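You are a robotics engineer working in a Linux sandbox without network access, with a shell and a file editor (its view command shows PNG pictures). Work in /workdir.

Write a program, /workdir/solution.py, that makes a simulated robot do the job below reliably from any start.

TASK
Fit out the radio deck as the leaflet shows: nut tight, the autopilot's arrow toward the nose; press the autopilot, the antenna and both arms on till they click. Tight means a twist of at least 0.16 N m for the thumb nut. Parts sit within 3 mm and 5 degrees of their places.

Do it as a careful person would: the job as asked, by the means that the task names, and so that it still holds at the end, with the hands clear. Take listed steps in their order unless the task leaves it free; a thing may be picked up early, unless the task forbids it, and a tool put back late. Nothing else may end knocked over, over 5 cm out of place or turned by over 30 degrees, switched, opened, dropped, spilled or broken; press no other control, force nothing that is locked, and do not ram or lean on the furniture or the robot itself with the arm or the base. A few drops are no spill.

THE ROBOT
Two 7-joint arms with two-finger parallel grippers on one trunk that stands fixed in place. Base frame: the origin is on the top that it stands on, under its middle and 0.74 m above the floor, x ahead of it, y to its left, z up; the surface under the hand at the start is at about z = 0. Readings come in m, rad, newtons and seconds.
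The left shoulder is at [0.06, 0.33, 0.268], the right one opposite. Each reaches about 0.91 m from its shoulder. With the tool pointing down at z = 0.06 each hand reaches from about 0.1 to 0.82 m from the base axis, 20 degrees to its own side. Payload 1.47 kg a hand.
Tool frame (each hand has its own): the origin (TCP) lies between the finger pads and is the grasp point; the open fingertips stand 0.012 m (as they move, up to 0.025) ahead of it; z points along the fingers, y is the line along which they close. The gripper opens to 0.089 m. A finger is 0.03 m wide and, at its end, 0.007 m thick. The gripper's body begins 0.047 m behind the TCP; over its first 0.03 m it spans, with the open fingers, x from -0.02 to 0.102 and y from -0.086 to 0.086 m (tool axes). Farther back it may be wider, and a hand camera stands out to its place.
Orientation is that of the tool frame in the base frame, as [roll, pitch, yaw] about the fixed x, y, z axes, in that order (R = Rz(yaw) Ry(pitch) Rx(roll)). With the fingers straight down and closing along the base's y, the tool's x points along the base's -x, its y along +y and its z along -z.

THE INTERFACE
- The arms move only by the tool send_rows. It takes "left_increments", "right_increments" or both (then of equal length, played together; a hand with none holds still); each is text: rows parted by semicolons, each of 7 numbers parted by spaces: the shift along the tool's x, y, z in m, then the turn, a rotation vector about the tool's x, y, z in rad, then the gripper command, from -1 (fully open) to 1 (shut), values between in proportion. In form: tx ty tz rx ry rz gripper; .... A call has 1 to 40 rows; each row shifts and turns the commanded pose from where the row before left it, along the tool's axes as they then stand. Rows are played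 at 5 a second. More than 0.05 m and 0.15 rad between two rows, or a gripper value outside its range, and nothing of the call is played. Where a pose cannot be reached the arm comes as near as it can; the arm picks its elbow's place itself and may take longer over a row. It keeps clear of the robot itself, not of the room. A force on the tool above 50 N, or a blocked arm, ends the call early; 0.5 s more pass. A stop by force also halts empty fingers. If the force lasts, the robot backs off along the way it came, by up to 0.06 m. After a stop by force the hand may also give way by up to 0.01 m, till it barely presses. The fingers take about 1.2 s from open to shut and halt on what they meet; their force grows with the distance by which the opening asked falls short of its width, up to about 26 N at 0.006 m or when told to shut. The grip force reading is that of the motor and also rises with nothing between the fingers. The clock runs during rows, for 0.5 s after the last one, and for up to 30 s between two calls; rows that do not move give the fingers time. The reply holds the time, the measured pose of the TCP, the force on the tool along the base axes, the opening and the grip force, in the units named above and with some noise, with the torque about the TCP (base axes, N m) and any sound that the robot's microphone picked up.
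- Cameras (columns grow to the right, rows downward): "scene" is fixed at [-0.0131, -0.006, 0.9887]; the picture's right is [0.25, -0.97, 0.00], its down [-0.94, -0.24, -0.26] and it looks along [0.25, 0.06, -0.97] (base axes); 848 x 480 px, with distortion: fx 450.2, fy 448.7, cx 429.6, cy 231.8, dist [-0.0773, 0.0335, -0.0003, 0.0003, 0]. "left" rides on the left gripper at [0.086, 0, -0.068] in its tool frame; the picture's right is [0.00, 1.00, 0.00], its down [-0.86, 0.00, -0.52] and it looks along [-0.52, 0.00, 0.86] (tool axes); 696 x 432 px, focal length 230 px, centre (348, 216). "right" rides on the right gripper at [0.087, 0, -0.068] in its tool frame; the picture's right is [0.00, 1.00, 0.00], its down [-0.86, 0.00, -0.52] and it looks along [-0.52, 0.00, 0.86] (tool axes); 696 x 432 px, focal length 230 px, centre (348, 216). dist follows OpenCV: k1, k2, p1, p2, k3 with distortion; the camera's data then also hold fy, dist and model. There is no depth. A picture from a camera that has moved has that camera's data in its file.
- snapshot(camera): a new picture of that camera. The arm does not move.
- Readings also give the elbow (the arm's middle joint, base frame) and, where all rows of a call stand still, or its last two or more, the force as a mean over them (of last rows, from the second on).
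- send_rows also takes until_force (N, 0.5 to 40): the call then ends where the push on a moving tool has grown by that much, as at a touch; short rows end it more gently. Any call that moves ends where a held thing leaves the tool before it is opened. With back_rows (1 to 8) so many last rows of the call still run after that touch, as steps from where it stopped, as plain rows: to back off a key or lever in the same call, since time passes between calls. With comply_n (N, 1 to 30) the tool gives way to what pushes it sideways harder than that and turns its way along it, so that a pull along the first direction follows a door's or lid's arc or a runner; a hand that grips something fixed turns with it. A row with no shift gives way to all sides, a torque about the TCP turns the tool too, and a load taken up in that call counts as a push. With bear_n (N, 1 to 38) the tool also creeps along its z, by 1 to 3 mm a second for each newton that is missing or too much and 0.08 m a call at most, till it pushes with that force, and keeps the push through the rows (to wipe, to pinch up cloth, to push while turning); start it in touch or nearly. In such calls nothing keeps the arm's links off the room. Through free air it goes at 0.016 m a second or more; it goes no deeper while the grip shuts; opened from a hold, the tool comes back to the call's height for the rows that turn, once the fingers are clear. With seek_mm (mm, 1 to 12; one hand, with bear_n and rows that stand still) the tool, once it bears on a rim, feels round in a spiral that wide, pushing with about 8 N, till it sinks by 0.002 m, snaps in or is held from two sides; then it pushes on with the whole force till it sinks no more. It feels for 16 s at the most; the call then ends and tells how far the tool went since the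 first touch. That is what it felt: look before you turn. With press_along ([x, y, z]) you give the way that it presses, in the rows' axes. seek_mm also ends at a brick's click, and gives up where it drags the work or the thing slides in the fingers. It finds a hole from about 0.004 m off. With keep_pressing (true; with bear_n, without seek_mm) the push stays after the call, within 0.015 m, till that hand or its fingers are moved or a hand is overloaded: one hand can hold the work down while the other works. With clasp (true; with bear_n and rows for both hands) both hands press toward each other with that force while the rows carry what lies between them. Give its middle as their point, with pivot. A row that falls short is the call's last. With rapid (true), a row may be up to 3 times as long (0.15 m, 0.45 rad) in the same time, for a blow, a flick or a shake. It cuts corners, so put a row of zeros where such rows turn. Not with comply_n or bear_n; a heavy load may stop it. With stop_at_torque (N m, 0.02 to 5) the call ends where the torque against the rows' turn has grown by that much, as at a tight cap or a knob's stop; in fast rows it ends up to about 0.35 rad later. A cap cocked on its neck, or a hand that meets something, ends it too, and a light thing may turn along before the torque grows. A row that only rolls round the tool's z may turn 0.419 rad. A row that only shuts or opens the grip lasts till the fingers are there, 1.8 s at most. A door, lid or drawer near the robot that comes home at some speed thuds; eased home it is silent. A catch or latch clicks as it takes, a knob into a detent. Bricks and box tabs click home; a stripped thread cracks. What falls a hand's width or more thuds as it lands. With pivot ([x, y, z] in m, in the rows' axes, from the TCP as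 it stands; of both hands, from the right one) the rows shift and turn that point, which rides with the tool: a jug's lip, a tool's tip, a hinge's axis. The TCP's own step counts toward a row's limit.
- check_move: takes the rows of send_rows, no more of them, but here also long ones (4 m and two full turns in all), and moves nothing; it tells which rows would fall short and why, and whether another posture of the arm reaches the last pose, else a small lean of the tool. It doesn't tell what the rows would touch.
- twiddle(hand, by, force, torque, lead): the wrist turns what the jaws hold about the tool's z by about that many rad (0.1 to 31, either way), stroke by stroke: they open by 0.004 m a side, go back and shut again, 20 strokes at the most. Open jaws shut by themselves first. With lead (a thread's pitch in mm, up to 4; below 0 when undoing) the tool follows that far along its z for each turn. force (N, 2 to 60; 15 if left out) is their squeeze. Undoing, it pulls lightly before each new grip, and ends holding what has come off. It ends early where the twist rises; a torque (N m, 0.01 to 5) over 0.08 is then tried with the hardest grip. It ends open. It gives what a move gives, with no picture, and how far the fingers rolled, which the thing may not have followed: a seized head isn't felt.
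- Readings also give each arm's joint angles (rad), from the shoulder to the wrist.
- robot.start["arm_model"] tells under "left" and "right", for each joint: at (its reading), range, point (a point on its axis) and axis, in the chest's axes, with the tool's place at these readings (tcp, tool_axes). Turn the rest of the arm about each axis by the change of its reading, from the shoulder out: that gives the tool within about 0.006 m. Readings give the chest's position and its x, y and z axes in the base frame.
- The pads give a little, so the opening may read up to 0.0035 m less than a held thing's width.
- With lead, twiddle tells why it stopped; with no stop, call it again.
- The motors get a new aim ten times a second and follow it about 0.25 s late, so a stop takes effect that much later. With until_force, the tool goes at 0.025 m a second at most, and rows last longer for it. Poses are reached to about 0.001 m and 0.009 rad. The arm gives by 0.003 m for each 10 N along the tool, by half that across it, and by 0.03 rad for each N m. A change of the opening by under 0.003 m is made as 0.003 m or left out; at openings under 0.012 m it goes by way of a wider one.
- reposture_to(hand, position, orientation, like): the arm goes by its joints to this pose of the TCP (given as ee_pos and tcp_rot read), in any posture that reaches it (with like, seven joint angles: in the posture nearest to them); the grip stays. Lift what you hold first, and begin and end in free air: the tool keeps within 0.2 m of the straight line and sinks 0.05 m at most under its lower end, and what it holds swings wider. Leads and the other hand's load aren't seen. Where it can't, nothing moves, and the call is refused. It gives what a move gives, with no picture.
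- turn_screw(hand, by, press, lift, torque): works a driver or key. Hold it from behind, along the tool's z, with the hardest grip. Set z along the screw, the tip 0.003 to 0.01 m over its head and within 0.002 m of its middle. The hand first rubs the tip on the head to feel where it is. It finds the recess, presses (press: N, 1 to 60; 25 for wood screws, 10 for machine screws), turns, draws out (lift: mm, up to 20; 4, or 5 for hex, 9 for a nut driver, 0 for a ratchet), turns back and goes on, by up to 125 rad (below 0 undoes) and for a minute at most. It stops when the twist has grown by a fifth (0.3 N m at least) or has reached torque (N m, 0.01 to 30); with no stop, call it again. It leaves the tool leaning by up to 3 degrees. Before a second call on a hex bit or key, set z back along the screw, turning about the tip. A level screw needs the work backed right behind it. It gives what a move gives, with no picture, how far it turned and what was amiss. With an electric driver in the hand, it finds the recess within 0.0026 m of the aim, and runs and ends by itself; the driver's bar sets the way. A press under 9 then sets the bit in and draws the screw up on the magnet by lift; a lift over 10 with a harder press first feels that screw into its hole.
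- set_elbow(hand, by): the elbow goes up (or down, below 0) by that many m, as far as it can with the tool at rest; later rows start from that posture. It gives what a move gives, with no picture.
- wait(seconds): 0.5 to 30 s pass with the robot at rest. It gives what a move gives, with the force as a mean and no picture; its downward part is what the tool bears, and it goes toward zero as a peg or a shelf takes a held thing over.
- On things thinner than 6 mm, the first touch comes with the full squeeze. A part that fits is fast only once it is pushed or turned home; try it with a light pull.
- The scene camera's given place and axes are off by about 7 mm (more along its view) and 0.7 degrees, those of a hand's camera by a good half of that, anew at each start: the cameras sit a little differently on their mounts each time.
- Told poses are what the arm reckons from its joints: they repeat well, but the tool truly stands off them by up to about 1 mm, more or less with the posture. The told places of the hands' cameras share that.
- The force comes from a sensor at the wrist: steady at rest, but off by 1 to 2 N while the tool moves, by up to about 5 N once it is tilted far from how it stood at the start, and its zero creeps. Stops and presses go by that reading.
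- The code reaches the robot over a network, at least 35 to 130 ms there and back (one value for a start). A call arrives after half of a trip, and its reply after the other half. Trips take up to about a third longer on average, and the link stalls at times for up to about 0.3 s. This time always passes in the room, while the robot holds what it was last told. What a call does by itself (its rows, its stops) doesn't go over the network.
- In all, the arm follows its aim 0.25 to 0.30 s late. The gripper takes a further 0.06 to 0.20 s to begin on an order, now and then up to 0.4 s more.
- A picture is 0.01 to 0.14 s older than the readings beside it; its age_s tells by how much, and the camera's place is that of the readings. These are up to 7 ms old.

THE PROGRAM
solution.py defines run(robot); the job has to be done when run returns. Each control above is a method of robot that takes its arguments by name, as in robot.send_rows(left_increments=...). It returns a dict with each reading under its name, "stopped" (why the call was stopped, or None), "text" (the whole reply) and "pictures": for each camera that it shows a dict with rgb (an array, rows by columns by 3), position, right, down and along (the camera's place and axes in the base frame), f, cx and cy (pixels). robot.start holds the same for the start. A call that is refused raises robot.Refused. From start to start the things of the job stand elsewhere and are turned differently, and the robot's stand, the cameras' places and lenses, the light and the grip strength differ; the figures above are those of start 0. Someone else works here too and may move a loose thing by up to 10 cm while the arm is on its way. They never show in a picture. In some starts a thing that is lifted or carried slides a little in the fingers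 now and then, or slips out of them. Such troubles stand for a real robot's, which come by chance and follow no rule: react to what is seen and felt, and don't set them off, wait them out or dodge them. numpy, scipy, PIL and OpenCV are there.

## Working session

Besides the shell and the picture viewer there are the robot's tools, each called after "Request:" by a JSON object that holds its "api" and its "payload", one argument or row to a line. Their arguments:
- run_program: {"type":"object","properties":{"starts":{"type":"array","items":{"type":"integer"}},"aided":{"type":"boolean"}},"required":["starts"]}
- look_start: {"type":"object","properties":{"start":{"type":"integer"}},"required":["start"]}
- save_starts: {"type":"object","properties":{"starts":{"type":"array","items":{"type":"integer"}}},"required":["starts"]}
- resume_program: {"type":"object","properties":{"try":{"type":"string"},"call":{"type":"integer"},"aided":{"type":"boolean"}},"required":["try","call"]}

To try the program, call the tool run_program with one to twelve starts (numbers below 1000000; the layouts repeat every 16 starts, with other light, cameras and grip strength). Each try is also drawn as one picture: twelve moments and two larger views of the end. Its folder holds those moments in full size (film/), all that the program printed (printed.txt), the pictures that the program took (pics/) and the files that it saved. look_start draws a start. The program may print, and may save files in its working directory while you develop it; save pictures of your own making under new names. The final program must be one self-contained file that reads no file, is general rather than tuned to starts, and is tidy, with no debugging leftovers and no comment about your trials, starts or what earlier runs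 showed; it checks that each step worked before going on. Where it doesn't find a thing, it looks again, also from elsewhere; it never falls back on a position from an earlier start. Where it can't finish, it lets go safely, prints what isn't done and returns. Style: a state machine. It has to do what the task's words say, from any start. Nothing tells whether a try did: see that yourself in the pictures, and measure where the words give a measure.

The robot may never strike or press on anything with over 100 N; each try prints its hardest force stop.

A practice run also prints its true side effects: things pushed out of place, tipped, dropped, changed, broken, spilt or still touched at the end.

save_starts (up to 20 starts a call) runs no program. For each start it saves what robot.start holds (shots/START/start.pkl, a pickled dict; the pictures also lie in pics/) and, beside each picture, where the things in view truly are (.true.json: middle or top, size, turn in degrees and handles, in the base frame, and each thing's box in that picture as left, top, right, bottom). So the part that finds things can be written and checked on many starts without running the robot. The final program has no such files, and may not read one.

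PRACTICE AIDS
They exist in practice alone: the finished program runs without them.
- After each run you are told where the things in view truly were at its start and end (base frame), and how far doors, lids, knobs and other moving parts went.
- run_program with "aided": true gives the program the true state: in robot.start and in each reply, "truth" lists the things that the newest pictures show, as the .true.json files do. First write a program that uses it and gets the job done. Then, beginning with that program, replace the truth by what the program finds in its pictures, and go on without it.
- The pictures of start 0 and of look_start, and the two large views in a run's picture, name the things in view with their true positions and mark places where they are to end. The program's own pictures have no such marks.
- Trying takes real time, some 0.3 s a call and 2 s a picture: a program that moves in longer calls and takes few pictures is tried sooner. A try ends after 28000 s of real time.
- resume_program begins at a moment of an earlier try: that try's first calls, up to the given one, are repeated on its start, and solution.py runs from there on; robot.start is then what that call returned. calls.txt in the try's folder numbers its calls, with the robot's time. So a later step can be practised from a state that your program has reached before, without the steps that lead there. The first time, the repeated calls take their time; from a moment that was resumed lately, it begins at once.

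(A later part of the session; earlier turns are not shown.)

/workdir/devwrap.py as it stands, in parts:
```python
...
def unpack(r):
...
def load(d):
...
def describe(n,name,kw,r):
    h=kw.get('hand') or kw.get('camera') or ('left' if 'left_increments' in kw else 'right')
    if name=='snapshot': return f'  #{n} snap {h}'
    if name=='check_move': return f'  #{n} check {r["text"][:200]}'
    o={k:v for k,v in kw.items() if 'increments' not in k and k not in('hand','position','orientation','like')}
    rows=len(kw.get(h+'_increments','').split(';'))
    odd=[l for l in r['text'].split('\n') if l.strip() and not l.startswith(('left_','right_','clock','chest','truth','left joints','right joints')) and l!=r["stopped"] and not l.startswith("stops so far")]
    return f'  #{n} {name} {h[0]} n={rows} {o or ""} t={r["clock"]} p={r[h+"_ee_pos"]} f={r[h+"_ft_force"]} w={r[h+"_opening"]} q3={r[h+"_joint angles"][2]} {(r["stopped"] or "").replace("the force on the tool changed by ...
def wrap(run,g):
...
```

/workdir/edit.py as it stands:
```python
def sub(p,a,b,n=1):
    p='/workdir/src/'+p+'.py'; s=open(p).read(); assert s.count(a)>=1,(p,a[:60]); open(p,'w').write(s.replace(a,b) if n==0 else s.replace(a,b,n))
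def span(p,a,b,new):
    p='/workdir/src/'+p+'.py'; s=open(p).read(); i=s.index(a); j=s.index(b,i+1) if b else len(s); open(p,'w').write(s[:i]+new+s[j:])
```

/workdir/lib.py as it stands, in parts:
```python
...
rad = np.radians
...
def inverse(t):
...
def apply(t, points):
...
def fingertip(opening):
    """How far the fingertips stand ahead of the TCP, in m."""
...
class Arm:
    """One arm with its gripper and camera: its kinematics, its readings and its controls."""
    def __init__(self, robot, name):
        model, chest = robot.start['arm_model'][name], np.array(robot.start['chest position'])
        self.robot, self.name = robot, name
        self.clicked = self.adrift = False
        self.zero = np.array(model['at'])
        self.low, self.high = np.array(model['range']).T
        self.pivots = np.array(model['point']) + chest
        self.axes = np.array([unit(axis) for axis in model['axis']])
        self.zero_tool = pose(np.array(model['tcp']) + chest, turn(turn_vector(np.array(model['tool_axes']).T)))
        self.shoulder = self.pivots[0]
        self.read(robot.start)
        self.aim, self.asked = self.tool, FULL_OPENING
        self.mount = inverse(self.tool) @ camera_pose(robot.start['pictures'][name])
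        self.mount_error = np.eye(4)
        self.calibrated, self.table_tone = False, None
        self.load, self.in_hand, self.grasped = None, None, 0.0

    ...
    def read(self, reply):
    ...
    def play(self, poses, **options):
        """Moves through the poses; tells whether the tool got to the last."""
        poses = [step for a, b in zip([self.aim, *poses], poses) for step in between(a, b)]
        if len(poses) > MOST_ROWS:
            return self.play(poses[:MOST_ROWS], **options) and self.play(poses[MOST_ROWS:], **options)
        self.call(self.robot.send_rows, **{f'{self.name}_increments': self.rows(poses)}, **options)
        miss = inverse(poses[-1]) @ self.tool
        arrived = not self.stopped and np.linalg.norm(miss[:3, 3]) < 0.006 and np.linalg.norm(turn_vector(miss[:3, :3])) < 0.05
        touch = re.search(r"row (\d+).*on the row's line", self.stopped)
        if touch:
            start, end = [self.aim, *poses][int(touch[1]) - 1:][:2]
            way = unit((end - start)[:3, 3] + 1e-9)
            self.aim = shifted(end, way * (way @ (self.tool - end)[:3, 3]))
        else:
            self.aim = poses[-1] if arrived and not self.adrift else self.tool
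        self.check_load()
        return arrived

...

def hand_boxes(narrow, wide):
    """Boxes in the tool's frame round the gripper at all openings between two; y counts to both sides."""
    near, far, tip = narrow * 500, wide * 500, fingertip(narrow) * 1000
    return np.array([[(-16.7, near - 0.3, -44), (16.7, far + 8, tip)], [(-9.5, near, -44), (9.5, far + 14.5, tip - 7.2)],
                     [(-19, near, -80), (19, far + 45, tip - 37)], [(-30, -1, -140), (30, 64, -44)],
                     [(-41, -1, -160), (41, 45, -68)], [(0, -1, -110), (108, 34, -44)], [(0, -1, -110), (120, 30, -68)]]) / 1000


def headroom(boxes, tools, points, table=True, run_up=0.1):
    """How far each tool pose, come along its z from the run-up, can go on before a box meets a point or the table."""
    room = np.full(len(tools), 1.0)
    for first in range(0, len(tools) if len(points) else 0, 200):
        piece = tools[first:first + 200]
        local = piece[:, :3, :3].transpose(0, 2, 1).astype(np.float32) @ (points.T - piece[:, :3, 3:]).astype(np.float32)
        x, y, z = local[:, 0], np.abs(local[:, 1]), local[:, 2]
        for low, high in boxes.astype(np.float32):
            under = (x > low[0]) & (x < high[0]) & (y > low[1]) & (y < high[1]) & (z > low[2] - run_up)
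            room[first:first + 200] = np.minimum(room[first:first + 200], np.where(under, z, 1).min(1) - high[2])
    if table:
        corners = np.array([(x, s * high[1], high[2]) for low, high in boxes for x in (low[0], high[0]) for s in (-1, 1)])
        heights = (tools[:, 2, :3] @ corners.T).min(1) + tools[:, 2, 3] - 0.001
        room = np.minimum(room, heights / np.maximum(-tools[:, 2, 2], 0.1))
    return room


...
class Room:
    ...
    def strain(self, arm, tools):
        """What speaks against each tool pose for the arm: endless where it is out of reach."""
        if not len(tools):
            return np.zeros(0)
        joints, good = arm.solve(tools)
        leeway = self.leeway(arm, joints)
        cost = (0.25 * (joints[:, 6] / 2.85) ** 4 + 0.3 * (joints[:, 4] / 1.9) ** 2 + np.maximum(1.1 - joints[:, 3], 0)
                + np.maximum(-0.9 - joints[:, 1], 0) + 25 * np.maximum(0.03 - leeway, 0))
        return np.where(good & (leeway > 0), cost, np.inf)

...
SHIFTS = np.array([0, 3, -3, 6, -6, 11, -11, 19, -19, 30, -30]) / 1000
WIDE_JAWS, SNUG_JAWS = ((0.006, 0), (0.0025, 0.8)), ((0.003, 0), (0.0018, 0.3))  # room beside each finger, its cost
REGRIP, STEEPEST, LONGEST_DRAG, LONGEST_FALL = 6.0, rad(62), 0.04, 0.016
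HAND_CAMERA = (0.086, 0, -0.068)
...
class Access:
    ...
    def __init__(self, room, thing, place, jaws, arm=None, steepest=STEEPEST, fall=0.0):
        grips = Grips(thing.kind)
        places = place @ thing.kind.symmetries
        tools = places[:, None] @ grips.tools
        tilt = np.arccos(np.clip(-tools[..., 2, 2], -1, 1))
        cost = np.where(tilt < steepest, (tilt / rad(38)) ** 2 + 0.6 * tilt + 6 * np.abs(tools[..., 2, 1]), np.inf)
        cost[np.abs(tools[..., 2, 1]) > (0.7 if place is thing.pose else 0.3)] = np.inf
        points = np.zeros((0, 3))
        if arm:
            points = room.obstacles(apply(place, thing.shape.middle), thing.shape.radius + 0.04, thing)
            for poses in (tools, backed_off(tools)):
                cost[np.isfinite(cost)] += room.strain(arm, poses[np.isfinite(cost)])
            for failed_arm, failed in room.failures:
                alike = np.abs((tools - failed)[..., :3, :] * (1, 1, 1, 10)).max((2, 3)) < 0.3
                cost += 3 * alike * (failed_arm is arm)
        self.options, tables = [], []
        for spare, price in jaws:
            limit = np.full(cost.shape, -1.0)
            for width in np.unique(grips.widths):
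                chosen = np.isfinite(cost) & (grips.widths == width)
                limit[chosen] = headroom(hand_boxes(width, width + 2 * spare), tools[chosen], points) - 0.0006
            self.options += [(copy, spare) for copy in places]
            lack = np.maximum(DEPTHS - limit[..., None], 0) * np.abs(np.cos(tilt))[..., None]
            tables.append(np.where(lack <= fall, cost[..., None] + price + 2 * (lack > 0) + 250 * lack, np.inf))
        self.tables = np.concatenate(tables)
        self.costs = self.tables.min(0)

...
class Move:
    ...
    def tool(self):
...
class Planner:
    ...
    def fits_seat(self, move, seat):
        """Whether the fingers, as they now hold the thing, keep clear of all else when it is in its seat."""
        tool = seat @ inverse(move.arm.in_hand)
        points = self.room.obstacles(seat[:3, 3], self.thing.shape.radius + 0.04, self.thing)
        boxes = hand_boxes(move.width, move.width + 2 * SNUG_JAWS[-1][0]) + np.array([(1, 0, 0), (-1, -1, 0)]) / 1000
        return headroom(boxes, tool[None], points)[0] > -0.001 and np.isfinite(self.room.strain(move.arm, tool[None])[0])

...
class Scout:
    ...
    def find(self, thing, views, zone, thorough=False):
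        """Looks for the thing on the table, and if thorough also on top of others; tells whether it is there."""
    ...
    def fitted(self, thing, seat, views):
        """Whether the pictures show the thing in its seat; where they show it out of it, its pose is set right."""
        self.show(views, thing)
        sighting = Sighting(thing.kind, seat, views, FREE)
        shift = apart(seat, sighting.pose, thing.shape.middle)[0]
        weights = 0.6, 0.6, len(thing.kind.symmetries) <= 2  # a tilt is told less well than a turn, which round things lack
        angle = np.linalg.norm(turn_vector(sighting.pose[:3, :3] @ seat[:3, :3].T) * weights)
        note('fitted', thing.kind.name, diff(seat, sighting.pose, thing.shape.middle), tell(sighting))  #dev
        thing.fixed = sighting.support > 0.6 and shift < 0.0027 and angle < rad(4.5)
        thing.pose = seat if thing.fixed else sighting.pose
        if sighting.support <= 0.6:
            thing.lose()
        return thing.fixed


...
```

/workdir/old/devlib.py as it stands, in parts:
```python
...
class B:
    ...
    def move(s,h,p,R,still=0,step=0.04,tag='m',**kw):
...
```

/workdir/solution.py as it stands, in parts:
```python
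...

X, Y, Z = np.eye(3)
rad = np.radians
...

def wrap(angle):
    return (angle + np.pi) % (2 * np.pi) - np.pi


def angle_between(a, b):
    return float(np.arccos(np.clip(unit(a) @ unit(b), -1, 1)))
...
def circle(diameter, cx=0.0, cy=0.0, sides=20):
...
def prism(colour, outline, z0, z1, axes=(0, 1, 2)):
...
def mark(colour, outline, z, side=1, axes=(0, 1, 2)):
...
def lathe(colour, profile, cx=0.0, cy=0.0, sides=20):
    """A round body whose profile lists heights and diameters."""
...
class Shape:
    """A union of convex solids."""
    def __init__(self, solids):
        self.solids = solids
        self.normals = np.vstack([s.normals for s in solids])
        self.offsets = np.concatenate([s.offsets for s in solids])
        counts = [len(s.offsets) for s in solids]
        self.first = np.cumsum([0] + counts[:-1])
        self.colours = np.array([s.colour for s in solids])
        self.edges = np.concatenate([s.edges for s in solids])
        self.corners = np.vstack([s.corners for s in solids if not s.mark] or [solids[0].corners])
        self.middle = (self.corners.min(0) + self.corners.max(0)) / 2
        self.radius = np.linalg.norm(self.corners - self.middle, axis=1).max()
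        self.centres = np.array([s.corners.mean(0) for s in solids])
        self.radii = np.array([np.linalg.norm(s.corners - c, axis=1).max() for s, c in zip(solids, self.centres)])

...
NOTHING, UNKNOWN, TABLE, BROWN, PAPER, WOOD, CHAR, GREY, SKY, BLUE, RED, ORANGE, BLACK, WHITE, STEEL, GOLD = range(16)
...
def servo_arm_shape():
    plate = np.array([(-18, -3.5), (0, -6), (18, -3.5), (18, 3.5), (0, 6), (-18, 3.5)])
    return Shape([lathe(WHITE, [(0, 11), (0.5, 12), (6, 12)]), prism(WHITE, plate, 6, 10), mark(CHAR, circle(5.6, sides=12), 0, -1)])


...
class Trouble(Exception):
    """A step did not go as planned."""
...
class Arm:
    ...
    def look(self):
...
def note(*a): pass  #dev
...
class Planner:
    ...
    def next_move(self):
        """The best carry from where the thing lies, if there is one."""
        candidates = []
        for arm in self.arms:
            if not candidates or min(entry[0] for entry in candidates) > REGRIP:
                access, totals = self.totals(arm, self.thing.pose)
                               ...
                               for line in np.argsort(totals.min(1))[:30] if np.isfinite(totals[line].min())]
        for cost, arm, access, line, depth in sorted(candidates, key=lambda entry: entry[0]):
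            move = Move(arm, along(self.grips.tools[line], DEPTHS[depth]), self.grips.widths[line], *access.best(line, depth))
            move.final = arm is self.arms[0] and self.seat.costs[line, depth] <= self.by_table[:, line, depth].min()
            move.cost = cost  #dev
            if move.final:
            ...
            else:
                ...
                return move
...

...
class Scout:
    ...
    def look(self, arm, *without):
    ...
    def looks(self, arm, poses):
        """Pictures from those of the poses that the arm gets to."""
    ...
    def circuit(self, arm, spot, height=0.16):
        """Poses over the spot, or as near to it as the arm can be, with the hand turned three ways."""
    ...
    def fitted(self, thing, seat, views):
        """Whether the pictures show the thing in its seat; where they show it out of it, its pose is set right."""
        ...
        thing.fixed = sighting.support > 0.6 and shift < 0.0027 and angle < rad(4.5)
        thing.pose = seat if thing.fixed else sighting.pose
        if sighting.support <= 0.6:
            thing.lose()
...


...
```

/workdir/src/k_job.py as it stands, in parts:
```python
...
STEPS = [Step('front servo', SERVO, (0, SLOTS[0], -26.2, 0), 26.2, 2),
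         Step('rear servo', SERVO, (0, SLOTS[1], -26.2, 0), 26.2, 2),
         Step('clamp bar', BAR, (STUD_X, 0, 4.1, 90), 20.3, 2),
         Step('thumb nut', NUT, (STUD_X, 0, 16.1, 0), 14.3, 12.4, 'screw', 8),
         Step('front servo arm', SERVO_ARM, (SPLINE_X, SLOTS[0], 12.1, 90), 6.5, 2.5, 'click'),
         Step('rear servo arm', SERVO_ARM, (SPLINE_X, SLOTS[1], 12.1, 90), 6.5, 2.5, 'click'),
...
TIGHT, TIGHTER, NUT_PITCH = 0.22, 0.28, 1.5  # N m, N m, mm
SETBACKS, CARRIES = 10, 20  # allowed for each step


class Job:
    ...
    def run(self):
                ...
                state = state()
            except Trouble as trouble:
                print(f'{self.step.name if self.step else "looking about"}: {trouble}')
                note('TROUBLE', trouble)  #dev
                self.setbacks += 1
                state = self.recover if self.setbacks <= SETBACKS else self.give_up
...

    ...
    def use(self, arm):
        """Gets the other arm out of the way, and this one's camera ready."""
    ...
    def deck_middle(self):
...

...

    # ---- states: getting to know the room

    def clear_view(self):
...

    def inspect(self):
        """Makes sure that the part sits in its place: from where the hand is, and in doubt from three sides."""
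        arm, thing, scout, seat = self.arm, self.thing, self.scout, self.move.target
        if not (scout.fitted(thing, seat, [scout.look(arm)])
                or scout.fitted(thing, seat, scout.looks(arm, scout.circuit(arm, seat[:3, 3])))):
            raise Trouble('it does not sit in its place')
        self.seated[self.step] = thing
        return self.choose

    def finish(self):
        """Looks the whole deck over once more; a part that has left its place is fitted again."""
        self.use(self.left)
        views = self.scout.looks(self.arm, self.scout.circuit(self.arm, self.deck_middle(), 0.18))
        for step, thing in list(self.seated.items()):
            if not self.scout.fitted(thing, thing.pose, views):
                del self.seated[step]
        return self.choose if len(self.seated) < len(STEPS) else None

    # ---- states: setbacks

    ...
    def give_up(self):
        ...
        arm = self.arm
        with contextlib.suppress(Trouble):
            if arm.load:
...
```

```bash
cd /workdir && cat > dev/x.py <<'EOF'
from devtools import *
rows=[]
for d in sorted(glob.glob('/workdir/runs/02[0-5]_start*')+glob.glob('/workdir/runs/030_start*')):
    try: c=devwrap.load(d)
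    except Exception as e: continue
    class R: start=devwrap.unpack(c[0][2])
    if 'arm_model' not in R.start: continue
    arms={h:Arm(R,h) for h in ('left','right')}
    posts=np.vstack([np.array([(a.shoulder[0]+0.05*np.cos(t),a.shoulder[1]+0.05*np.sin(t),z) for t in np.arange(0,6.28,0.15) for z in np.arange(0,0.27,0.008)]) for a in arms.values()])
    for i,(n,k,r) in enumerate(c[1:],1):
        if isinstance(r,str) or n!='send_rows': continue
        h='left' if 'left_increments' in k else 'right'; a=arms[h]; a.read(r)
        bad="robot's body" in r['text'] or 'out of reach' in r['text']
        if min(np.linalg.norm((a.tool[:3,3]-b.shoulder)[:2]) for b in arms.values())>0.19 and not bad: continue
        q=apply(inverse(a.tool),posts); q[:,1]=abs(q[:,1])
        D=np.array([np.linalg.norm(np.maximum(np.maximum(lo-q,q-hi),0),axis=1).min() for lo,hi in hand_boxes(a.opening,a.opening)])
        if bad or D.min()<0.024: rows.append((round(D.min()*1000,1),d[-11:],i,h,int(D.argmin()),round(a.opening,3),a.joints[3],r['text'][r['text'].find('as far as the arm can')+22:][:90].replace('\n',' ') if bad else ''))
last=None
for r in sorted(rows,key=lambda r:(r[1],r[2])):
    if r[-1] or last is None or last[1]!=r[1] or r[2]-last[2]>6 or r[0]<last[0]-2: print(*r); last=r
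print(arms['left'].high)
EOF
./py dev/x.py | cut -c1-170 | head -70
```

```text
Traceback (most recent call last):
  File "/workdir/dev/x.py", line 8, in <module>
    arms={h:Arm(R,h) for h in ('left','right')}
            ~~~^^^^^
  File "/workdir/lib.py", line 703, in __init__
    self.mount = inverse(self.tool) @ camera_pose(robot.start['pictures'][name])
                                                  ~~~~~~~~~~~~~~~~~~~~~~~^^^^^^
KeyError: 'right'
```

```bash
cd /workdir && W=170 ./lg 30 45 STEP 900 | grep -B22 -A14 "TROUBLE it does not go" | cut -c1-190; echo; W=170 ./lg 30 40 STEP 900 | grep -B9 -A9 "TROUBLE there is no free"; echo; W=170 ./lg 30 44 "STEP front servo arm" 900 | awk '/STEP battery/{exit} /STEP|^move|TROUBLE|loose|unfit|fitted|in hand|height|deck/' | head -16; grep "fitted servo arm" runs/030_start44/log.txt
```

```text
hover [-0.7  0.1 -0.1] [-0.   0.   0.3] sup 0.97 agr 0.50 px 2476 share 1.00 sd [0.5 0.3 0.3]
  #28 sr l n=4 {'until_force': 6} t=50.4 p=[0.1948, 0.2834, 0.0564] f=[0.2, -0.4, -0.5] w=0.032
  #29 sr l t=51.6 p=[0.1948, 0.2834, 0.0564] f=[0.2, -0.4, -0.5] w=0.02
  #30 sr l n=2 {'until_force': 12} t=53.0 p=[0.1945, 0.2834, 0.0714] f=[0.2, 0.1, -1.4] w=0.02
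  #31 sr l t=54.6 p=[0.1942, 0.2828, 0.1417] f=[0.3, -0.4, -0.9] w=0.02
  #32 rp l t=56.1 p=[0.3223, 0.3684, 0.1407] f=[0.2, -0.1, -1.3] w=0.02
deck [ 0.4 -0.2 -0. ] [-0.  0.  0.] sup 0.95 agr 0.52 px 57875 share 1.00 sd [0.1 0.1 0.1]
  loose [-0.2 -0.1  1.6] [0.1 3.8 0.2] sup 0.83 agr 0.17 px 3620 share 1.00 sd [0.4 0.4 0.7] sd turn 0.5 
in hand [ 1.2 -0.1 -0.3] [0.1 3.8 0.2] sup 0.83
  #34 sr l n=3 {'until_force': 6} t=58.9 p=[0.3228, 0.3682, 0.0962] f=[0.1, 0.1, -1.4] w=0.02
deck [ 0.6 -0.1  0. ] [-0.   0.1  0.1] sup 0.94 agr 0.48 px 59760 share 0.89 sd [0.1 0.1 0.1]
  loose [-0.8  0.1  3.2] [ 0.   2.7 -0.1] sup 0.86 agr 0.30 px 3480 share 1.00 sd [0.4 0.4 0.6] sd turn 0.6 
in hand [ 1.4 -0.   0.4] [ 0.   2.7 -0.1] sup 0.86
  #36 sr l n=1 {'until_force': 6} t=60.2 p=[0.3246, 0.3679, 0.0944] f=[0.2, -0.4, -0.8] w=0.02
  #37 sr l n=11 {'until_force': 5} t=61.7 p=[0.3243, 0.3682, 0.0865] f=[0.3, -0.3, -1.1] w=0.02 stopped in row 5 (left hand): TOUCH
height [-0.1  0.1 21.4]
  #38 sr l n=14 {'bear_n': 8, 'press_along': [0.5985097211948965, -0.0014602093539866844, 0.8011142124715118], 'comply_n': 1.5} t=65.2 p=[0.327, 0.3684, 0.0842] f=[2.0, -
slide height [ 2.6  0.3 19.1]
  #39 sr l n=2 {'bear_n': 10, 'press_along': [0.6154840660891979, 0.001255248327041861, 0.7881483291500057], 'seek_mm': 4} t=82.0 p=[0.3311, 0.3681, 0.0788] f=[0.1, 3.7, 
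seek height [ 6.7  0.  13.7]
  #40 sr l n=8 {'bear_n': 8, 'press_along': [0.6209859870365599, 0.004383620201715644, 0.7838094078142706], 'comply_n': 1.5} t=84.2 p=[0.3324, 0.3685, 0.0778] f=[1.8, 1.6
slide height [ 8.   0.4 12.7]
TROUBLE it does not go into its seat
  #41 rp l t=85.0 p=[0.3324, 0.3685, 0.0778] f=[0.4, 0.1, -0.2] w=0.02
  #42 sr l n=2 {'until_force': 12} t=86.5 p=[0.332, 0.3684, 0.0925] f=[0.2, 0.1, -1.3] w=0.02
  #43 sr l t=87.9 p=[0.3318, 0.3687, 0.142] f=[0.2, -0.1, -1.3] w=0.02
  #44 rp l t=88.8 p=[0.3248, 0.368, 0.1417] f=[0.7, -0.1, -1.2] w=0.02
deck [ 0.9 -0.2 -0.1] [0. 0. 0.] sup 0.94 agr 0.53 px 61992 share 0.94 sd [0.1 0.1 0.1]
  loose [-5.2  0.1 -0.3] [-0.3  8.9  1.1] sup 0.95 agr -0.09 px 3496 share 1.00 sd [0.4 0.5 0.9] sd turn 1.0 first 0.46
in hand [-1.1 -0.1 -5.9] [-0.3  8.9  1.1] sup 0.95
unfit
  #46 sr l n=2 {'until_force': 12} t=90.4 p=[0.3251, 0.3681, 0.1435] f=[0.2, 0.0, -1.1] w=0.02
  #47 sr l t=91.2 p=[0.325, 0.3681, 0.1434] f=[0.3, 0.1, -0.9] w=0.02
  #48 rp l t=93.7 p=[0.2619, 0.1169, 0.1343] f=[0.2, 0.0, -0.7] w=0.02
  #49 sr l n=5 {'until_force': 6} t=97.2 p=[0.2619, 0.118, 0.0632] f=[0.2, -0.3, -0.8] w=0.02
  #50 sr l n=12 {'until_force': 2.5} t=98.9 p=[0.2622, 0.1174, 0.056] f=[0.4, -0.3, 0.3] w=0.02 stopped in row 6 (left hand): TOUCH
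set down height 6.4

  #84 sr l n=4 {'until_force': 6} t=141.1 p=[0.1368, 0.1544, 0.0318] f=[0.1, -0.6, 0.2] w=0.0252
  #85 sr l t=142.6 p=[0.1367, 0.1546, 0.0316] f=[0.1, -0.5, 0.4] w=0.0129
  #86 sr l n=2 {'until_force': 12} t=144.1 p=[0.1374, 0.1544, 0.0462] f=[0.0, -0.6, -0.4] w=0.0129
  #87 sr l t=145.8 p=[0.1369, 0.1541, 0.1173] f=[0.1, -0.5, 0.0] w=0.0129
  #88 rp REFUSED it found no way there; nothing moved
  #89 rp REFUSED it found no way there; nothing moved
  #90 rp l t=147.4 p=[0.1369, 0.1545, 0.1621] f=[0.2, -0.4, -0.1] w=0.0129
  #91 rp REFUSED it found no way there; nothing moved
  #92 rp REFUSED it found no way there; nothing moved
TROUBLE there is no free way to carry it
  #93 sr l n=2 {'until_force': 12} t=149.1 p=[0.1367, 0.1546, 0.1641] f=[0.2, -0.7, -0.1] w=0.0129
  #94 sr l t=149.9 p=[0.1367, 0.1545, 0.1639] f=[-0.1, -0.5, 0.0] w=0.0129
  #95 rp REFUSED it found no way there; nothing moved
  #96 rp l t=153.4 p=[0.1609, 0.0823, 0.1788] f=[0.3, -0.5, -0.1] w=0.0129
  #97 rp l t=155.8 p=[0.1854, 0.01, 0.1464] f=[0.6, -0.5, 0.0] w=0.0129
  loose [-0.7  0.1 -0.5] [-0.1 -0.4  0.5] sup 1.00 agr 0.57 px 1651 share 1.00 sd [0.9 0.2 0.9] sd turn 0.3 
in hand [-0.9  0.2 -0.1] [ 0.  -0.1  0.2] sup 1.00
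  #99 sr l n=5 {'until_force': 6} t=159.7 p=[0.1846, 0.01, 0.0767] f=[0.5, -0.5, 0.2] w=0.0129
  #100 sr l n=11 {'until_force': 2.5} t=162.2 p=[0.1842, 0.01, 0.0619] f=[0.6, -0.5, 1.1] w=0.0129 stopped in row 10 (left hand): TOUCH

==== STEP front servo arm
move left 1.3 final tip [3.  0.  6.2] z [ 0.  0. -1.] 0.012 0.006 0.003 [0. 0. 0.]
deck [0.2 0.1 0.3] [-0.  0.  0.] sup 0.98 agr 0.46 px 21872 share 0.63 sd [0.2 0.4 0.3]
  loose [ 0.2 -0.1  0.2] [-0.1  0.5 -1.9] sup 0.83 agr -0.21 px 966 share 1.00 sd [1.2 0.3 1.4] sd turn 1.3 
in hand [ 0.1 -0.1  0.2] [-0.   0.  -1.5] sup 0.80
deck [-0.   0.1  0.5] [-0.  0. -0.] sup 0.98 agr 0.48 px 27400 share 0.61 sd [0.2 0.5 0.3]
  loose [ 0.1 -0.1  0.1] [-0.1 -0.4 -1.2] sup 0.78 agr -0.15 px 979 share 1.00 sd [1.2 0.3 1.4] sd turn 1.6 
in hand [ 0.  -0.1  0.2] [-0.  -0.  -1.1] sup 0.81
height [0.7 0.1 3.5]
slide height [ 0.5  0.5 -0. ]
press height [ 0.7  0.4 -0.1]
press height [ 0.4  1.  -1.1]
fitted servo arm [ 0.3 -0.7  0.8] [-1.1  2.1 -2.6] sup 1.00 agr 0.48 px 629 share 1.00 sd [0.2 1.3 2.1]
==== STEP rear servo arm
move left 1.3 final tip [-3.   0.   6.2] z [ 0.  0. -1.] 0.012 0.006 0.003 [0. 0. 0.]
deck [ 0.1 -0.2  0.6] [ 0. -0. -0.] sup 1.00 agr 0.48 px 12816 share 0.55 sd [0.2 0.3 0.4]
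fitted servo arm [ 0.3 -0.7  0.8] [-1.1  2.1 -2.6] sup 1.00 agr 0.48 px 629 share 1.00 sd [0.2 1.3 2.1]
fitted servo arm [ 0.4 -0.7  1.3] [ 0.  -0.2 -0.9] sup 1.00 agr 0.50 px 607 share 1.00 sd [0.3 1.4 2.1]
fitted servo arm [ 0.1 -0.6  0.9] [ 0.4 -1.1 -3. ] sup 0.98 agr 0.59 px 1402 share 1.00 sd [0.2 0.2 0.4]
fitted servo arm [ 0.4 -0.3  0.9] [ 1.4 -0.  -1.1] sup 0.86 agr 0.58 px 1728 share 1.00 sd [0.2 0.2 0.3]
```

```bash
cd /workdir && for f in runs/02[45]_start*/log.txt runs/030_start*/log.txt; do awk -v f=$(basename $(dirname $f)) '/STEP/{on=($0~/servo arm/)} on&&/^move/{o=""; w=$0; sub(/.*\] 0\./,"",w); w=substr(w,1,3)} on&&/^  loose/{l=$0; gsub(/[][]/," ",l); split(l,a," "); o=o" (loose "a[7]" sup "a[9]" agr "a[11]")"} on&&/^in hand/{l=$0; gsub(/[][]/," ",l); split(l,a," "); o=o" "a[8]} on&&/^fitted/&&o!=""{l=$0; gsub(/[][]/," ",l); split(l,a," "); if (w=="012") print f,o,"=> final",a[9]; o=""}' $f; done
```

```text
024_start22  (loose 0. sup 0.53 agr -0.05) (loose -0.5 sup 0.97 agr 0.05) -0.1 => final -0.3
024_start22  (loose 2.5 sup 0.79 agr -0.19) 0.1 (loose 1.4 sup 0.63 agr -0.14) => final -4.4
024_start22  (loose -0.6 sup 0.88 agr -0.10) 0.1 (loose -0.6 sup 1.00 agr -0.02) -0. => final 0.6
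024_start23  (loose 0.2 sup 0.77 agr 0.09) 0. (loose -0.1 sup 0.94 agr 0.11) -0. => final 0.
024_start23  (loose -0. sup 0.77 agr 0.01) 0. (loose -0.1 sup 0.88 agr 0.14) -0. => final 0.1
024_start24  (loose -0.9 sup 0.78 agr -0.11) 0.2 (loose -0.3 sup 0.94 agr -0.09) -0.1 => final 0.5
024_start24  (loose -2.8 sup 0.83 agr -0.22) -0.1 (loose -0.1 sup 0.93 agr -0.06) -0. => final 0.9
024_start25  (loose -0.2 sup 0.89 agr -0.29) -0. (loose 0.2 sup 1.00 agr -0.19) 0.1 => final 0.3
024_start26  (loose 0.1 sup 1.00 agr -0.02) 0. (loose -0.4 sup 0.97 agr 0.03) -0.1 => final 0.4
024_start28  (loose -2. sup 0.81 agr -0.24) -0.1 (loose -1.2 sup 0.78 agr -0.18) 0. => final 0.4
024_start28  (loose -2.3 sup 0.86 agr -0.28) -0.1 (loose 0.3 sup 0.97 agr -0.19) -0. => final 0.5
025_start29  (loose 0. sup 0.91 agr -0.06) -0. (loose 0.2 sup 0.93 agr 0.12) 0.2 => final 0.7
025_start30  (loose -0.2 sup 0.94 agr -0.07) -0.2 (loose -0.1 sup 0.94 agr 0.01) -0.1 => final -0.2
025_start30  (loose 0.2 sup 0.91 agr -0.13) -0.2 (loose -0. sup 0.96 agr 0.01) -0. => final -0.1
025_start31  (loose -2.5 sup 0.84 agr -0.06) -2.1 (loose 1.1 sup 0.94 agr -0.08) 1.4 => final -0.
025_start31  (loose -2.3 sup 0.91 agr -0.19) -2.1 (loose 1.8 sup 0.96 agr -0.01) 1.8 => final -0.6
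025_start32  (loose 0.1 sup 0.92 agr -0.15) 0.1 (loose 0.2 sup 0.47 agr -0.09) => final 0.3
025_start32  (loose 0.5 sup 0.89 agr -0.26) 0.5 (loose -0.1 sup 0.87 agr -0.18) -0.9 => final -0.2
025_start33  (loose -0.9 sup 0.87 agr 0.07) -0.5 (loose 0. sup 0.97 agr 0.08) 0. => final -0.5
025_start34  (loose 0.6 sup 0.94 agr -0.14) 0.2 (loose -0.4 sup 0.69 agr -0.10) -0.3 => final -0.6
025_start34  (loose 0.1 sup 0.83 agr -0.20) 0. (loose -0.5 sup 0.97 agr -0.15) -0.5 => final 0.
025_start35  (loose 0.4 sup 0.89 agr -0.21) 0.4 (loose -0.5 sup 0.89 agr -0.18) -0.4 => final 0.2
025_start36  (loose -0.4 sup 0.94 agr 0.17) -0.4 (loose -0.2 sup 1.00 agr 0.20) -0.2 => final 0.1
025_start36  (loose 1.3 sup 0.81 agr 0.01) 1.2 (loose -0.9 sup 0.93 agr 0.25) -1. => final 0.4
025_start37  (loose -2.5 sup 0.80 agr -0.08) -0.1 (loose 0. sup 0.97 agr -0.03) -0. => final -0.4
025_start37  (loose -2.1 sup 0.83 agr -0.20) -1.2 (loose 1.4 sup 0.92 agr -0.03) 1.3 => final 0.5
030_start38  (loose -0.1 sup 0.81 agr -0.13) -1.4 (loose 1.3 sup 0.97 agr -0.05) 1.2 => final -0.7
030_start38  (loose -2.3 sup 0.92 agr -0.26) -1.9 (loose 1.7 sup 0.96 agr -0.16) 1.8 => final 0.3
030_start39  (loose -0.4 sup 0.97 agr 0.09) -0.3 (loose -0.2 sup 0.97 agr 0.20) -0.2 => final 0.1
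030_start39  (loose 0.1 sup 0.85 agr -0.02) -0.1 (loose 0.3 sup 0.89 agr 0.15) 0.3 => final 0.5
030_start40  (loose -0.6 sup 0.82 agr 0.03) -0.5 (loose 1.1 sup 1.00 agr 0.33) 0.9 => final -0.
030_start41  (loose -0.1 sup 0.91 agr 0.15) -0.2 (loose -0.1 sup 0.97 agr 0.15) -0. => final -0.4
030_start42  (loose 2.4 sup 0.60 agr -0.14) (loose 4.2 sup 0.64 agr -0.10) 4.2 => final -1.8
030_start42  (loose -0.4 sup 0.83 agr -0.01) -0.2 (loose 0.2 sup 0.95 agr 0.02) 0.3 => final -0.1
030_start44  (loose -1.9 sup 0.83 agr -0.21) -1.5 (loose -1.2 sup 0.78 agr -0.15) -1.1 => final -2.6
030_start44  (loose -2.1 sup 0.81 agr -0.29) -1.7 (loose 1.3 sup 0.89 agr -0.22) 1.3 => final -0.9
030_start45  (loose -0.6 sup 0.90 agr 0.01) -0.7 (loose 0.5 sup 1.00 agr 0.21) 0.5 => final 0.5
```

```bash
cd /workdir && sed -i "s/    if 'arm_model' not in R.start: continue/    if 'right' not in R.start.get('pictures',{}): continue/" dev/x.py && ./py dev/x.py | cut -c1-170 | head -60
```

```text
16.2 024_start22 286 left 2 0.046 3.107 
19.9 024_start24 160 left 2 0.046 3.124 
20.9 024_start26 223 left 2 0.062 3.074 
11.6 024_start26 225 left 2 0.062 3.114 
23.8 025_start37 221 left 2 0.046 3.126 
14.8 030_start38 208 left 2 0.045 3.115 
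9.1 030_start40 73 left 2 0.089 3.081 
19.9 030_start40 250 left 2 0.046 3.119 
14.3 030_start40 256 left 2 0.089 3.072 
18.1 030_start40 267 left 2 0.046 3.094  row 4 (row 4: the arm would meet the robot's body; short by 0.008 m and 0.0 rad) right_ee
7.3 030_start40 270 left 2 0.089 3.082 
16.7 030_start40 281 left 2 0.046 3.098  row 4 (row 4: the arm would meet the robot's body; short by 0.005 m and 0.0 rad) right_ee
7.5 030_start40 284 left 2 0.089 3.082 
22.2 030_start40 295 left 0 0.082 3.075 
[3.0543 2.0595 3.0543 3.1591 3.0543 3.1067 3.0543]
```

```bash
cd /workdir && cat > /tmp/e.py <<'EOF'
from edit import *
sub('i_plan',"WIDE_JAWS, SNUG_JAWS = ((0.006, 0), (0.0025, 0.8)), ((0.003, 0), (0.0018, 0.3))  # room beside each finger, its cost\n",
'''# Ways to set the jaws: the room between each finger and the part, the berth that the hand gives to others, and the cost
WIDE_JAWS = (0.006, 0.0015, 0), (0.0025, 0.0015, 0.8), (0.0025, 0, 2)
SNUG_JAWS = (0.003, 0, 0), (0.0018, 0, 0.3)
''')
sub('i_plan',"for spare, price in jaws:","for spare, berth, price in jaws:")
sub('i_plan',"headroom(hand_boxes(width, width + 2 * spare), tools[chosen], points)","headroom(hand_boxes(width, width + 2 * spare, berth), tools[chosen], points)")
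sub('i_plan',"cost += 3 * alike * (failed_arm is arm)","cost += REGRIP * alike * (failed_arm is arm)")
sub('i_plan',"boxes = hand_boxes(move.width, move.width + 2 * SNUG_JAWS[-1][0]) + np.array([(1, 0, 0), (-1, -1, 0)]) / 1000","boxes = hand_boxes(move.width, move.width + 2 * SNUG_JAWS[-1][0], -0.001)")
span('h_room',"def hand_boxes(","def headroom(",'''def hand_boxes(narrow, wide, berth=0.0):
    """Boxes in the tool's frame round the gripper at all openings between two, wider by the berth; y counts to both sides."""
    near, far, tip = narrow * 500, wide * 500, fingertip(narrow) * 1000
    fingers = [[(-16.7, near - 0.3, -44), (16.7, far + 8, tip)], [(-9.5, near, -44), (9.5, far + 14.5, tip - 7.2)],
               [(-19, near, -80), (19, far + 45, tip - 37)]]
    body = [[(-30, -1, -140), (30, 64, -44)], [(-41, -1, -160), (41, 45, -68)]]
    camera = [[(0, -1, -110), (108, 34, -44)], [(0, -1, -110), (120, 30, -68)]]
    return np.array(fingers + body + camera) / 1000 + berth * np.array([(-1, 0, 0), (1, 1, 0)])


''')
sub('j_eyes',"weights = 0.6, 0.6, len(thing.kind.symmetries) <= 2  # a tilt is told less well than a turn, which round things lack","weights = 0.55, 0.55, len(thing.kind.symmetries) <= 2  # a tilt is told less well than a turn, which round things lack")
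sub('j_eyes',"angle < rad(4.5)","angle < rad(4.2)")
EOF
./py /tmp/e.py && ./py build.py dev && (./py dev/t_plan.py 0,1,2,3,4,5 > /tmp/p7.txt 2>&1 & ./py dev/t_plan.py 6,7,8,9,11,13 > /tmp/p8.txt 2>&1; wait); diff <(cat /tmp/p5.txt /tmp/p6.txt | sed 's/ [0-9.]*s / /') <(cat /tmp/p7.txt /tmp/p8.txt | sed 's/ [0-9.]*s / /') | cut -c1-260; cat /tmp/p7.txt /tmp/p8.txt | grep -o " [0-9.]*s " | sort -n | tail -2
```

```text
2c2
<   antenna        l c6.2 w42 tilt47>45 tip[-1.  0. 42.] sp6.0/3.0
---
>   antenna        l c6.3 w42 tilt47>45 tip[-2.  0. 44.] sp6.0/3.0
4,5c4,5
<   front servo    l c10.0 w20 tilt30>30 tip[ 8.  0. 10.] sp6.0/6.0 via [0.18 0.07] up1.0 | l c2.0 w20 tilt0>0 tip[ 6.  0. 28.] sp6.0/3.0
<   autopilot      l c5.4 w36 tilt0>0 tip[19.  0.  5.] sp2.5/3.0 out[ 6. 15.  2.]
---
>   front servo    l c10.1 w20 tilt30>30 tip[ 8.  0. 11.] sp6.0/6.0 via [0.18 0.07] up1.0 | l c2.0 w20 tilt0>0 tip[ 6.  0. 28.] sp6.0/3.0
>   autopilot      l c6.6 w36 tilt0>0 tip[19.  0.  5.] sp2.5/3.0 out[ 6. 15.  2.]
13c13
<   thumb nut      l c15.3 w25 tilt0>30 tip[ 3.  0. 14.] sp6.0/6.0 via [0.42 0.18] up0.5 | l c8.5 w25 tilt30>30 tip[ 2.  0. 11.] sp6.0/6.0 via [0.42 0.17] up1.0 | l c0.2 w25 tilt0>0 tip[0. 0. 8.] sp6.0/3.0
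---
>   thumb nut      l c15.4 w25 tilt0>30 tip[ 3.  0. 14.] sp6.0/6.0 via [0.42 0.18] up0.5 | l c8.7 w25 tilt30>30 tip[ 2.  0. 12.] sp6.0/6.0 via [0.42 0.17] up1.0 | l c0.2 w25 tilt0>0 tip[0. 0. 8.] sp6.0/3.0
17c17,18
<   thumb nut      l c11.3 w25 tilt0>60 tip[ 3.  0. 16.] sp6.0/6.0 via [ 0.14 -0.05] up1.0 | l c0.2 w25 tilt0>0 tip[0. 0. 8.] sp6.0/3.0
---
>   thumb nut      l c11.4 w25 tilt0>60 tip[ 6.  0. 18.] sp6.0/6.0 via [ 0.14 -0.05] up1.0 | l c0.2 w25 tilt0>0 tip[0. 0. 8.] sp6.0/3.0
>   battery        l c4.6 w34 tilt30>30 tip[-4.  0. 11.] sp6.0/3.0
21c22
<   antenna        l c10.8 w14 tilt0>0 tip[ 7. -4. 51.] sp6.0/6.0 via [ 0.26 -0.11] up0.0 | l c5.0 w42 tilt45>45 tip[-4.  0. 39.] sp6.0/3.0
---
>   antenna        l c10.8 w14 tilt0>0 tip[ 7. -4. 51.] sp6.0/6.0 via [0.15 0.  ] up0.0 | l c5.1 w42 tilt45>45 tip[-4.  0. 39.] sp6.0/3.0
24c25
<   antenna        l c6.1 w42 tilt47>45 tip[-1.  0. 42.] sp6.0/3.0
---
>   antenna        l c6.2 w42 tilt47>45 tip[-2.  0. 44.] sp6.0/3.0
26c27
<   autopilot      l c6.2 w36 tilt15>15 tip[20.  0.  9.] sp6.0/3.0 out[-15.   6.   2.]
---
>   autopilot      l c7.0 w36 tilt15>15 tip[20.  0.  9.] sp2.5/3.0 out[-15.   6.   2.]
30c31
<   front servo ar l c8.8 w12 tilt15>15 tip[-3.  0.  6.] sp6.0/6.0 via [0.22 0.09] up1.0 | l c1.3 w12 tilt0>0 tip[3. 0. 6.] sp6.0/3.0
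---
>   front servo ar l c9.0 w12 tilt15>15 tip[-6.  0.  7.] sp6.0/6.0 via [0.22 0.09] up1.0 | l c1.3 w12 tilt0>0 tip[3. 0. 6.] sp6.0/3.0
34c35
<   thumb nut      l c8.1 w25 tilt30>30 tip[ 3.  0. 10.] sp6.0/6.0 via [0.28 0.15] up1.0 | l c0.2 w25 tilt0>0 tip[0. 0. 8.] sp6.0/3.0
---
>   thumb nut      l c8.2 w25 tilt30>30 tip[ 6.  0. 11.] sp6.0/6.0 via [0.28 0.15] up1.0 | l c0.2 w25 tilt0>0 tip[0. 0. 8.] sp6.0/3.0
38c39
<   clamp bar      l c7.8 w13 tilt15>15 tip[-4.  0. 12.] sp2.5/3.0
---
>   clamp bar      l c9.0 w13 tilt15>15 tip[-4.  0. 12.] sp2.5/3.0
41c42
<   rear servo arm l c8.8 w12 tilt15>15 tip[-3.  0.  6.] sp6.0/6.0 via [0.26 0.13] up1.0 | l c1.3 w12 tilt0>0 tip[-3.  0.  6.] sp6.0/3.0
---
>   rear servo arm l c9.0 w12 tilt15>15 tip[6. 0. 7.] sp6.0/6.0 via [0.26 0.13] up1.0 | l c1.3 w12 tilt0>0 tip[-3.  0.  6.] sp6.0/3.0
 6.6s 
 9.9s 
```

```bash
cd /workdir && cat > /tmp/e.py <<'EOF'
from edit import *
sub('h_room','def hand_boxes(narrow, wide, berth=0.0):','def hand_boxes(narrow, wide):')
sub('h_room','between two, wider by the berth; y counts','between two; y counts')
sub('h_room',"/ 1000 + berth * np.array([(-1, 0, 0), (1, 1, 0)])","/ 1000")
sub('h_room','''def headroom(boxes, tools, points, table=True, run_up=0.1):
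    """How far each tool pose, come along its z from the run-up, can go on before a box meets a point or the table."""
    room = np.full(len(tools), 1.0)
''','''def headroom(boxes, tools, points, table=True, run_up=0.1, berth=0.0):
    """How far each tool pose, come along its z from the run-up, can go on before a box meets a point or the table.

    Points that lie within the berth beside a box count as in its way.
    """
    room, widened = np.full(len(tools), 1.0), boxes + berth * np.array([(-1, 0, 0), (1, 1, 0)])
''')
sub('h_room',"for low, high in boxes.astype(np.float32):","for low, high in widened.astype(np.float32):")
sub('i_plan',"headroom(hand_boxes(width, width + 2 * spare, berth), tools[chosen], points)","headroom(hand_boxes(width, width + 2 * spare), tools[chosen], points, berth=berth)")
sub('i_plan',"SNUG_JAWS[-1][0], -0.001)\n        return headroom(boxes, tool[None], points)[0] > -0.001 and np.isfinite(self.room.strain(move.arm, tool[None])[0])",
 "SNUG_JAWS[-1][0])\n        clear = headroom(boxes, tool[None], points, berth=-0.001)[0] > -0.001\n        return clear and np.isfinite(self.room.strain(move.arm, tool[None])[0])")
EOF
./py /tmp/e.py && ./py build.py dev && (./py dev/t_plan.py 0,1,2,3,4,5 > /tmp/p7.txt 2>&1 & ./py dev/t_plan.py 6,7,8,9,11,13 > /tmp/p8.txt 2>&1; wait); diff <(cat /tmp/p5.txt /tmp/p6.txt | sed 's/ [0-9.]*s / /') <(cat /tmp/p7.txt /tmp/p8.txt | sed 's/ [0-9.]*s / /') | cut -c1-260; cat /tmp/p7.txt /tmp/p8.txt | grep -o " [0-9.]*s " | sort -n | tail -2
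```

```text
5c5
<   autopilot      l c5.4 w36 tilt0>0 tip[19.  0.  5.] sp2.5/3.0 out[ 6. 15.  2.]
---
>   autopilot      l c6.6 w36 tilt0>0 tip[19.  0.  5.] sp2.5/3.0 out[ 6. 15.  2.]
21c21
<   antenna        l c10.8 w14 tilt0>0 tip[ 7. -4. 51.] sp6.0/6.0 via [ 0.26 -0.11] up0.0 | l c5.0 w42 tilt45>45 tip[-4.  0. 39.] sp6.0/3.0
---
>   antenna        l c10.8 w14 tilt0>0 tip[ 7. -4. 51.] sp6.0/6.0 via [0.15 0.  ] up0.0 | l c5.1 w42 tilt45>45 tip[-4.  0. 39.] sp6.0/3.0
26c26
<   autopilot      l c6.2 w36 tilt15>15 tip[20.  0.  9.] sp6.0/3.0 out[-15.   6.   2.]
---
>   autopilot      l c7.0 w36 tilt15>15 tip[20.  0.  9.] sp2.5/3.0 out[-15.   6.   2.]
38c38
<   clamp bar      l c7.8 w13 tilt15>15 tip[-4.  0. 12.] sp2.5/3.0
---
>   clamp bar      l c9.0 w13 tilt15>15 tip[-4.  0. 12.] sp2.5/3.0
 5.8s 
 9.2s 
```

```bash
cd /workdir && ./py build.py final && awk 'length>125{print FILENAME":"FNR": "length}' solution.py | tr '\n' ' '; echo; wc solution.py; grep -n "note(\|mm(\|#dev\|devwrap\|truth" solution.py; (python3 -m pyflakes solution.py 2>&1 || true) | head; cat > dev/unused.py <<'EOF'
import ast,re,collections
src=open('/workdir/solution.py').read(); t=ast.parse(src)
names=collections.Counter(re.findall(r'[A-Za-z_]\w*',src))
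for n in ast.walk(t):
    if isinstance(n,(ast.FunctionDef,ast.ClassDef)) and names[n.name]<2 and not n.name.startswith('__'): print('def',n.name)
    if isinstance(n,ast.Name) and isinstance(n.ctx,ast.Store) and names[n.id]<2: print('name',n.id,n.lineno)
loads={n.attr for n in ast.walk(t) if isinstance(n,ast.Attribute) and isinstance(n.ctx,ast.Load)}
for n in ast.walk(t):
    if isinstance(n,ast.Attribute) and isinstance(n.ctx,ast.Store) and n.attr not in loads: print('attr',n.attr,n.lineno)
for f in ast.walk(t):
    if isinstance(f,ast.FunctionDef):
        st={n.id for n in ast.walk(f) if isinstance(n,ast.Name) and isinstance(n.ctx,ast.Store)}|{a.arg for a in f.args.args}
        ld={n.id for n in ast.walk(f) if isinstance(n,ast.Name) and isinstance(n.ctx,ast.Load)}
        for x in st-ld-{'_','self'}: print('local',f.name,x)
EOF
./py dev/unused.py; ./py build.py dev
```

```text
solution.py:244: 126 solution.py:268: 127 solution.py:274: 128 solution.py:291: 133 solution.py:747: 126 solution.py:778: 127 solution.py:813: 129 solution.py:1099: 128 solution.py:1337: 126 solution.py:1375: 127 solution.py:1518: 126 solution.py:1607: 128 solution.py:1619: 129 solution.py:1644: 126 solution.py:1817: 128 
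  2045  12624 105458 solution.py
python3.13: No module named pyflakes
def wrap
name X 15
attr colours 142
local next_move cost
```

```bash
cd /workdir && for f in runs/02[45]_start*/log.txt runs/030_start*/log.txt; do awk -v f=$(basename $(dirname $f)) '/^STATE/{st=$2} /^fitted/{l=$0; gsub(/[][]/," ",l); n=split(l,w," "); i=3; if (w[3] !~ /^-?[0-9]/) i=4; d=sqrt(w[i]^2+w[i+1]^2+w[i+2]^2); k=st" "w[2] (i==4?w[3]:""); print k, w[i+7], d}' $f; done | awk '{k=$1" "$2; n[k]++; if(!(k in m)||$3<m[k]) m[k]=$3; s[k]+=$3; if($4>x[k]) x[k]=$4} END{for(k in n) printf "%-22s n %d min sup %.2f mean %.2f max shift %.1f\n",k,n[k],m[k],s[k]/n[k],x[k]}' | sort
```

```text
finish antenna         n 24 min sup 0.80 mean 0.94 max shift 1.8
finish autopilot       n 24 min sup 0.78 mean 0.85 max shift 1.2
finish battery         n 24 min sup 0.83 mean 0.89 max shift 2.5
finish clampbar        n 24 min sup 0.73 mean 0.84 max shift 1.8
finish servo           n 48 min sup 0.93 mean 0.98 max shift 1.9
finish servoarm        n 48 min sup 0.84 mean 0.95 max shift 1.8
finish thumbnut        n 24 min sup 0.89 mean 0.93 max shift 1.6
inspect antenna        n 24 min sup 0.68 mean 0.95 max shift 1.6
inspect autopilot      n 28 min sup 0.73 mean 0.83 max shift 4.1
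inspect battery        n 26 min sup 0.80 mean 0.91 max shift 2.9
inspect clampbar       n 25 min sup 0.84 mean 0.93 max shift 1.7
inspect servo          n 50 min sup 0.86 mean 0.93 max shift 1.5
inspect servoarm       n 53 min sup 0.90 mean 0.99 max shift 2.9
inspect thumbnut       n 24 min sup 0.76 mean 0.92 max shift 1.9
```

```bash
cd /workdir && cat > /tmp/e.py <<'EOF'
from edit import *
sub('b_geom','''def wrap(angle):
    return (angle + np.pi) % (2 * np.pi) - np.pi


''','')
sub('b_geom',"X, Y, Z = np.eye(3)","Y, Z = np.eye(3)[1:]")
sub('b_geom',"        self.colours = np.array([s.colour for s in solids])\n","")
sub('i_plan',"for cost, arm, access, line, depth in sorted(candidates, key=lambda entry: entry[0]):","for _, arm, access, line, depth in sorted(candidates, key=lambda entry: entry[0]):")
sub('i_plan',"move.cost = cost  #dev","move.cost = _  #dev")
sub('c_things','''    return Shape([lathe(WHITE, [(0, 11), (0.5, 12), (6, 12)]), prism(WHITE, plate, 6, 10), mark(CHAR, circle(5.6, sides=12), 0, -1)])''',
'''    hub, bore = lathe(WHITE, [(0, 11), (0.5, 12), (6, 12)]), mark(CHAR, circle(5.6, sides=12), 0, -1)
    return Shape([hub, prism(WHITE, plate, 6, 10), bore])''')
sub('j_eyes',"        thing.pose = seat if thing.fixed else sighting.pose\n","        thing.pose, thing.near = seat if thing.fixed else sighting.pose, None\n")
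span('k_job',"    def inspect(self):","    # ---- states: setbacks",'''    def inspect(self):
        if not self.sits(self.thing, self.move.target, [self.scout.look(self.arm)]):
            raise Trouble('it does not sit in its place')
        self.seated[self.step] = self.thing
        return self.choose

    def finish(self):
        """Looks the whole deck over once more; a part that has left its place is fitted again."""
        self.use(self.left)
        views = self.scout.looks(self.arm, self.scout.circuit(self.arm, self.deck_middle(), 0.18))
        for step, thing in list(self.seated.items()):
            if not self.sits(thing, thing.pose, views):
                del self.seated[step]
        return self.choose if len(self.seated) < len(STEPS) else None

''')
sub('k_job','''    # ---- states: getting to know the room
''','''    def sits(self, thing, seat, views):
        """Whether the part sits in its place, as these pictures show it or, in doubt, new ones from three sides."""
        arm, scout = self.arm, self.scout
        return scout.fitted(thing, seat, views) or scout.fitted(thing, seat, scout.looks(arm, scout.circuit(arm, seat[:3, 3])))

    # ---- states: getting to know the room
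''')
sub('k_job',"except Trouble as trouble:","except MISHAPS as trouble:")
sub('k_job',"SETBACKS, CARRIES = 10, 20  # allowed for each step\n","SETBACKS, CARRIES = 10, 20  # allowed for each step\nMISHAPS = Trouble, ValueError, LookupError  # a sum that has no result is a setback like any other\n")
s=open('src/k_job.py').read().replace("contextlib.suppress(Trouble)","contextlib.suppress(*MISHAPS)"); open('src/k_job.py','w').write(s)
sub('k_job',"                note('TROUBLE', trouble)  #dev\n","                note('TROUBLE', trouble, '' if isinstance(trouble, Trouble) else __import__('traceback').format_exc())  #dev\n")
EOF
./py /tmp/e.py && grep -n "wrap(\|[^A-Z_]X[^A-Z_]" devtools.py devwrap.py dev/x_*.py dev/t_plan.py | head; ./py build.py dev && head -30 solution.py; cat src/a_head.py | head -3
```

```text
devwrap.py:36:def wrap(run,g):
import contextlib
import functools
import itertools
import re
import warnings

import cv2
import numpy as np
from scipy import ndimage
from scipy.spatial.transform import Rotation


# ---------------------------------------------------------------- geometry

Y, Z = np.eye(3)[1:]
rad = np.radians


def unit(v):
    return np.asarray(v, float) / np.linalg.norm(v)


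def skew(v):
    return np.array([[0, -v[2], v[1]], [v[2], 0, -v[0]], [-v[1], v[0], 0]])


def turn(vector):
    """Rotation matrix of a rotation vector."""
    angle = np.linalg.norm(vector)
    if angle < 1e-12:
import contextlib
import functools
import itertools
```

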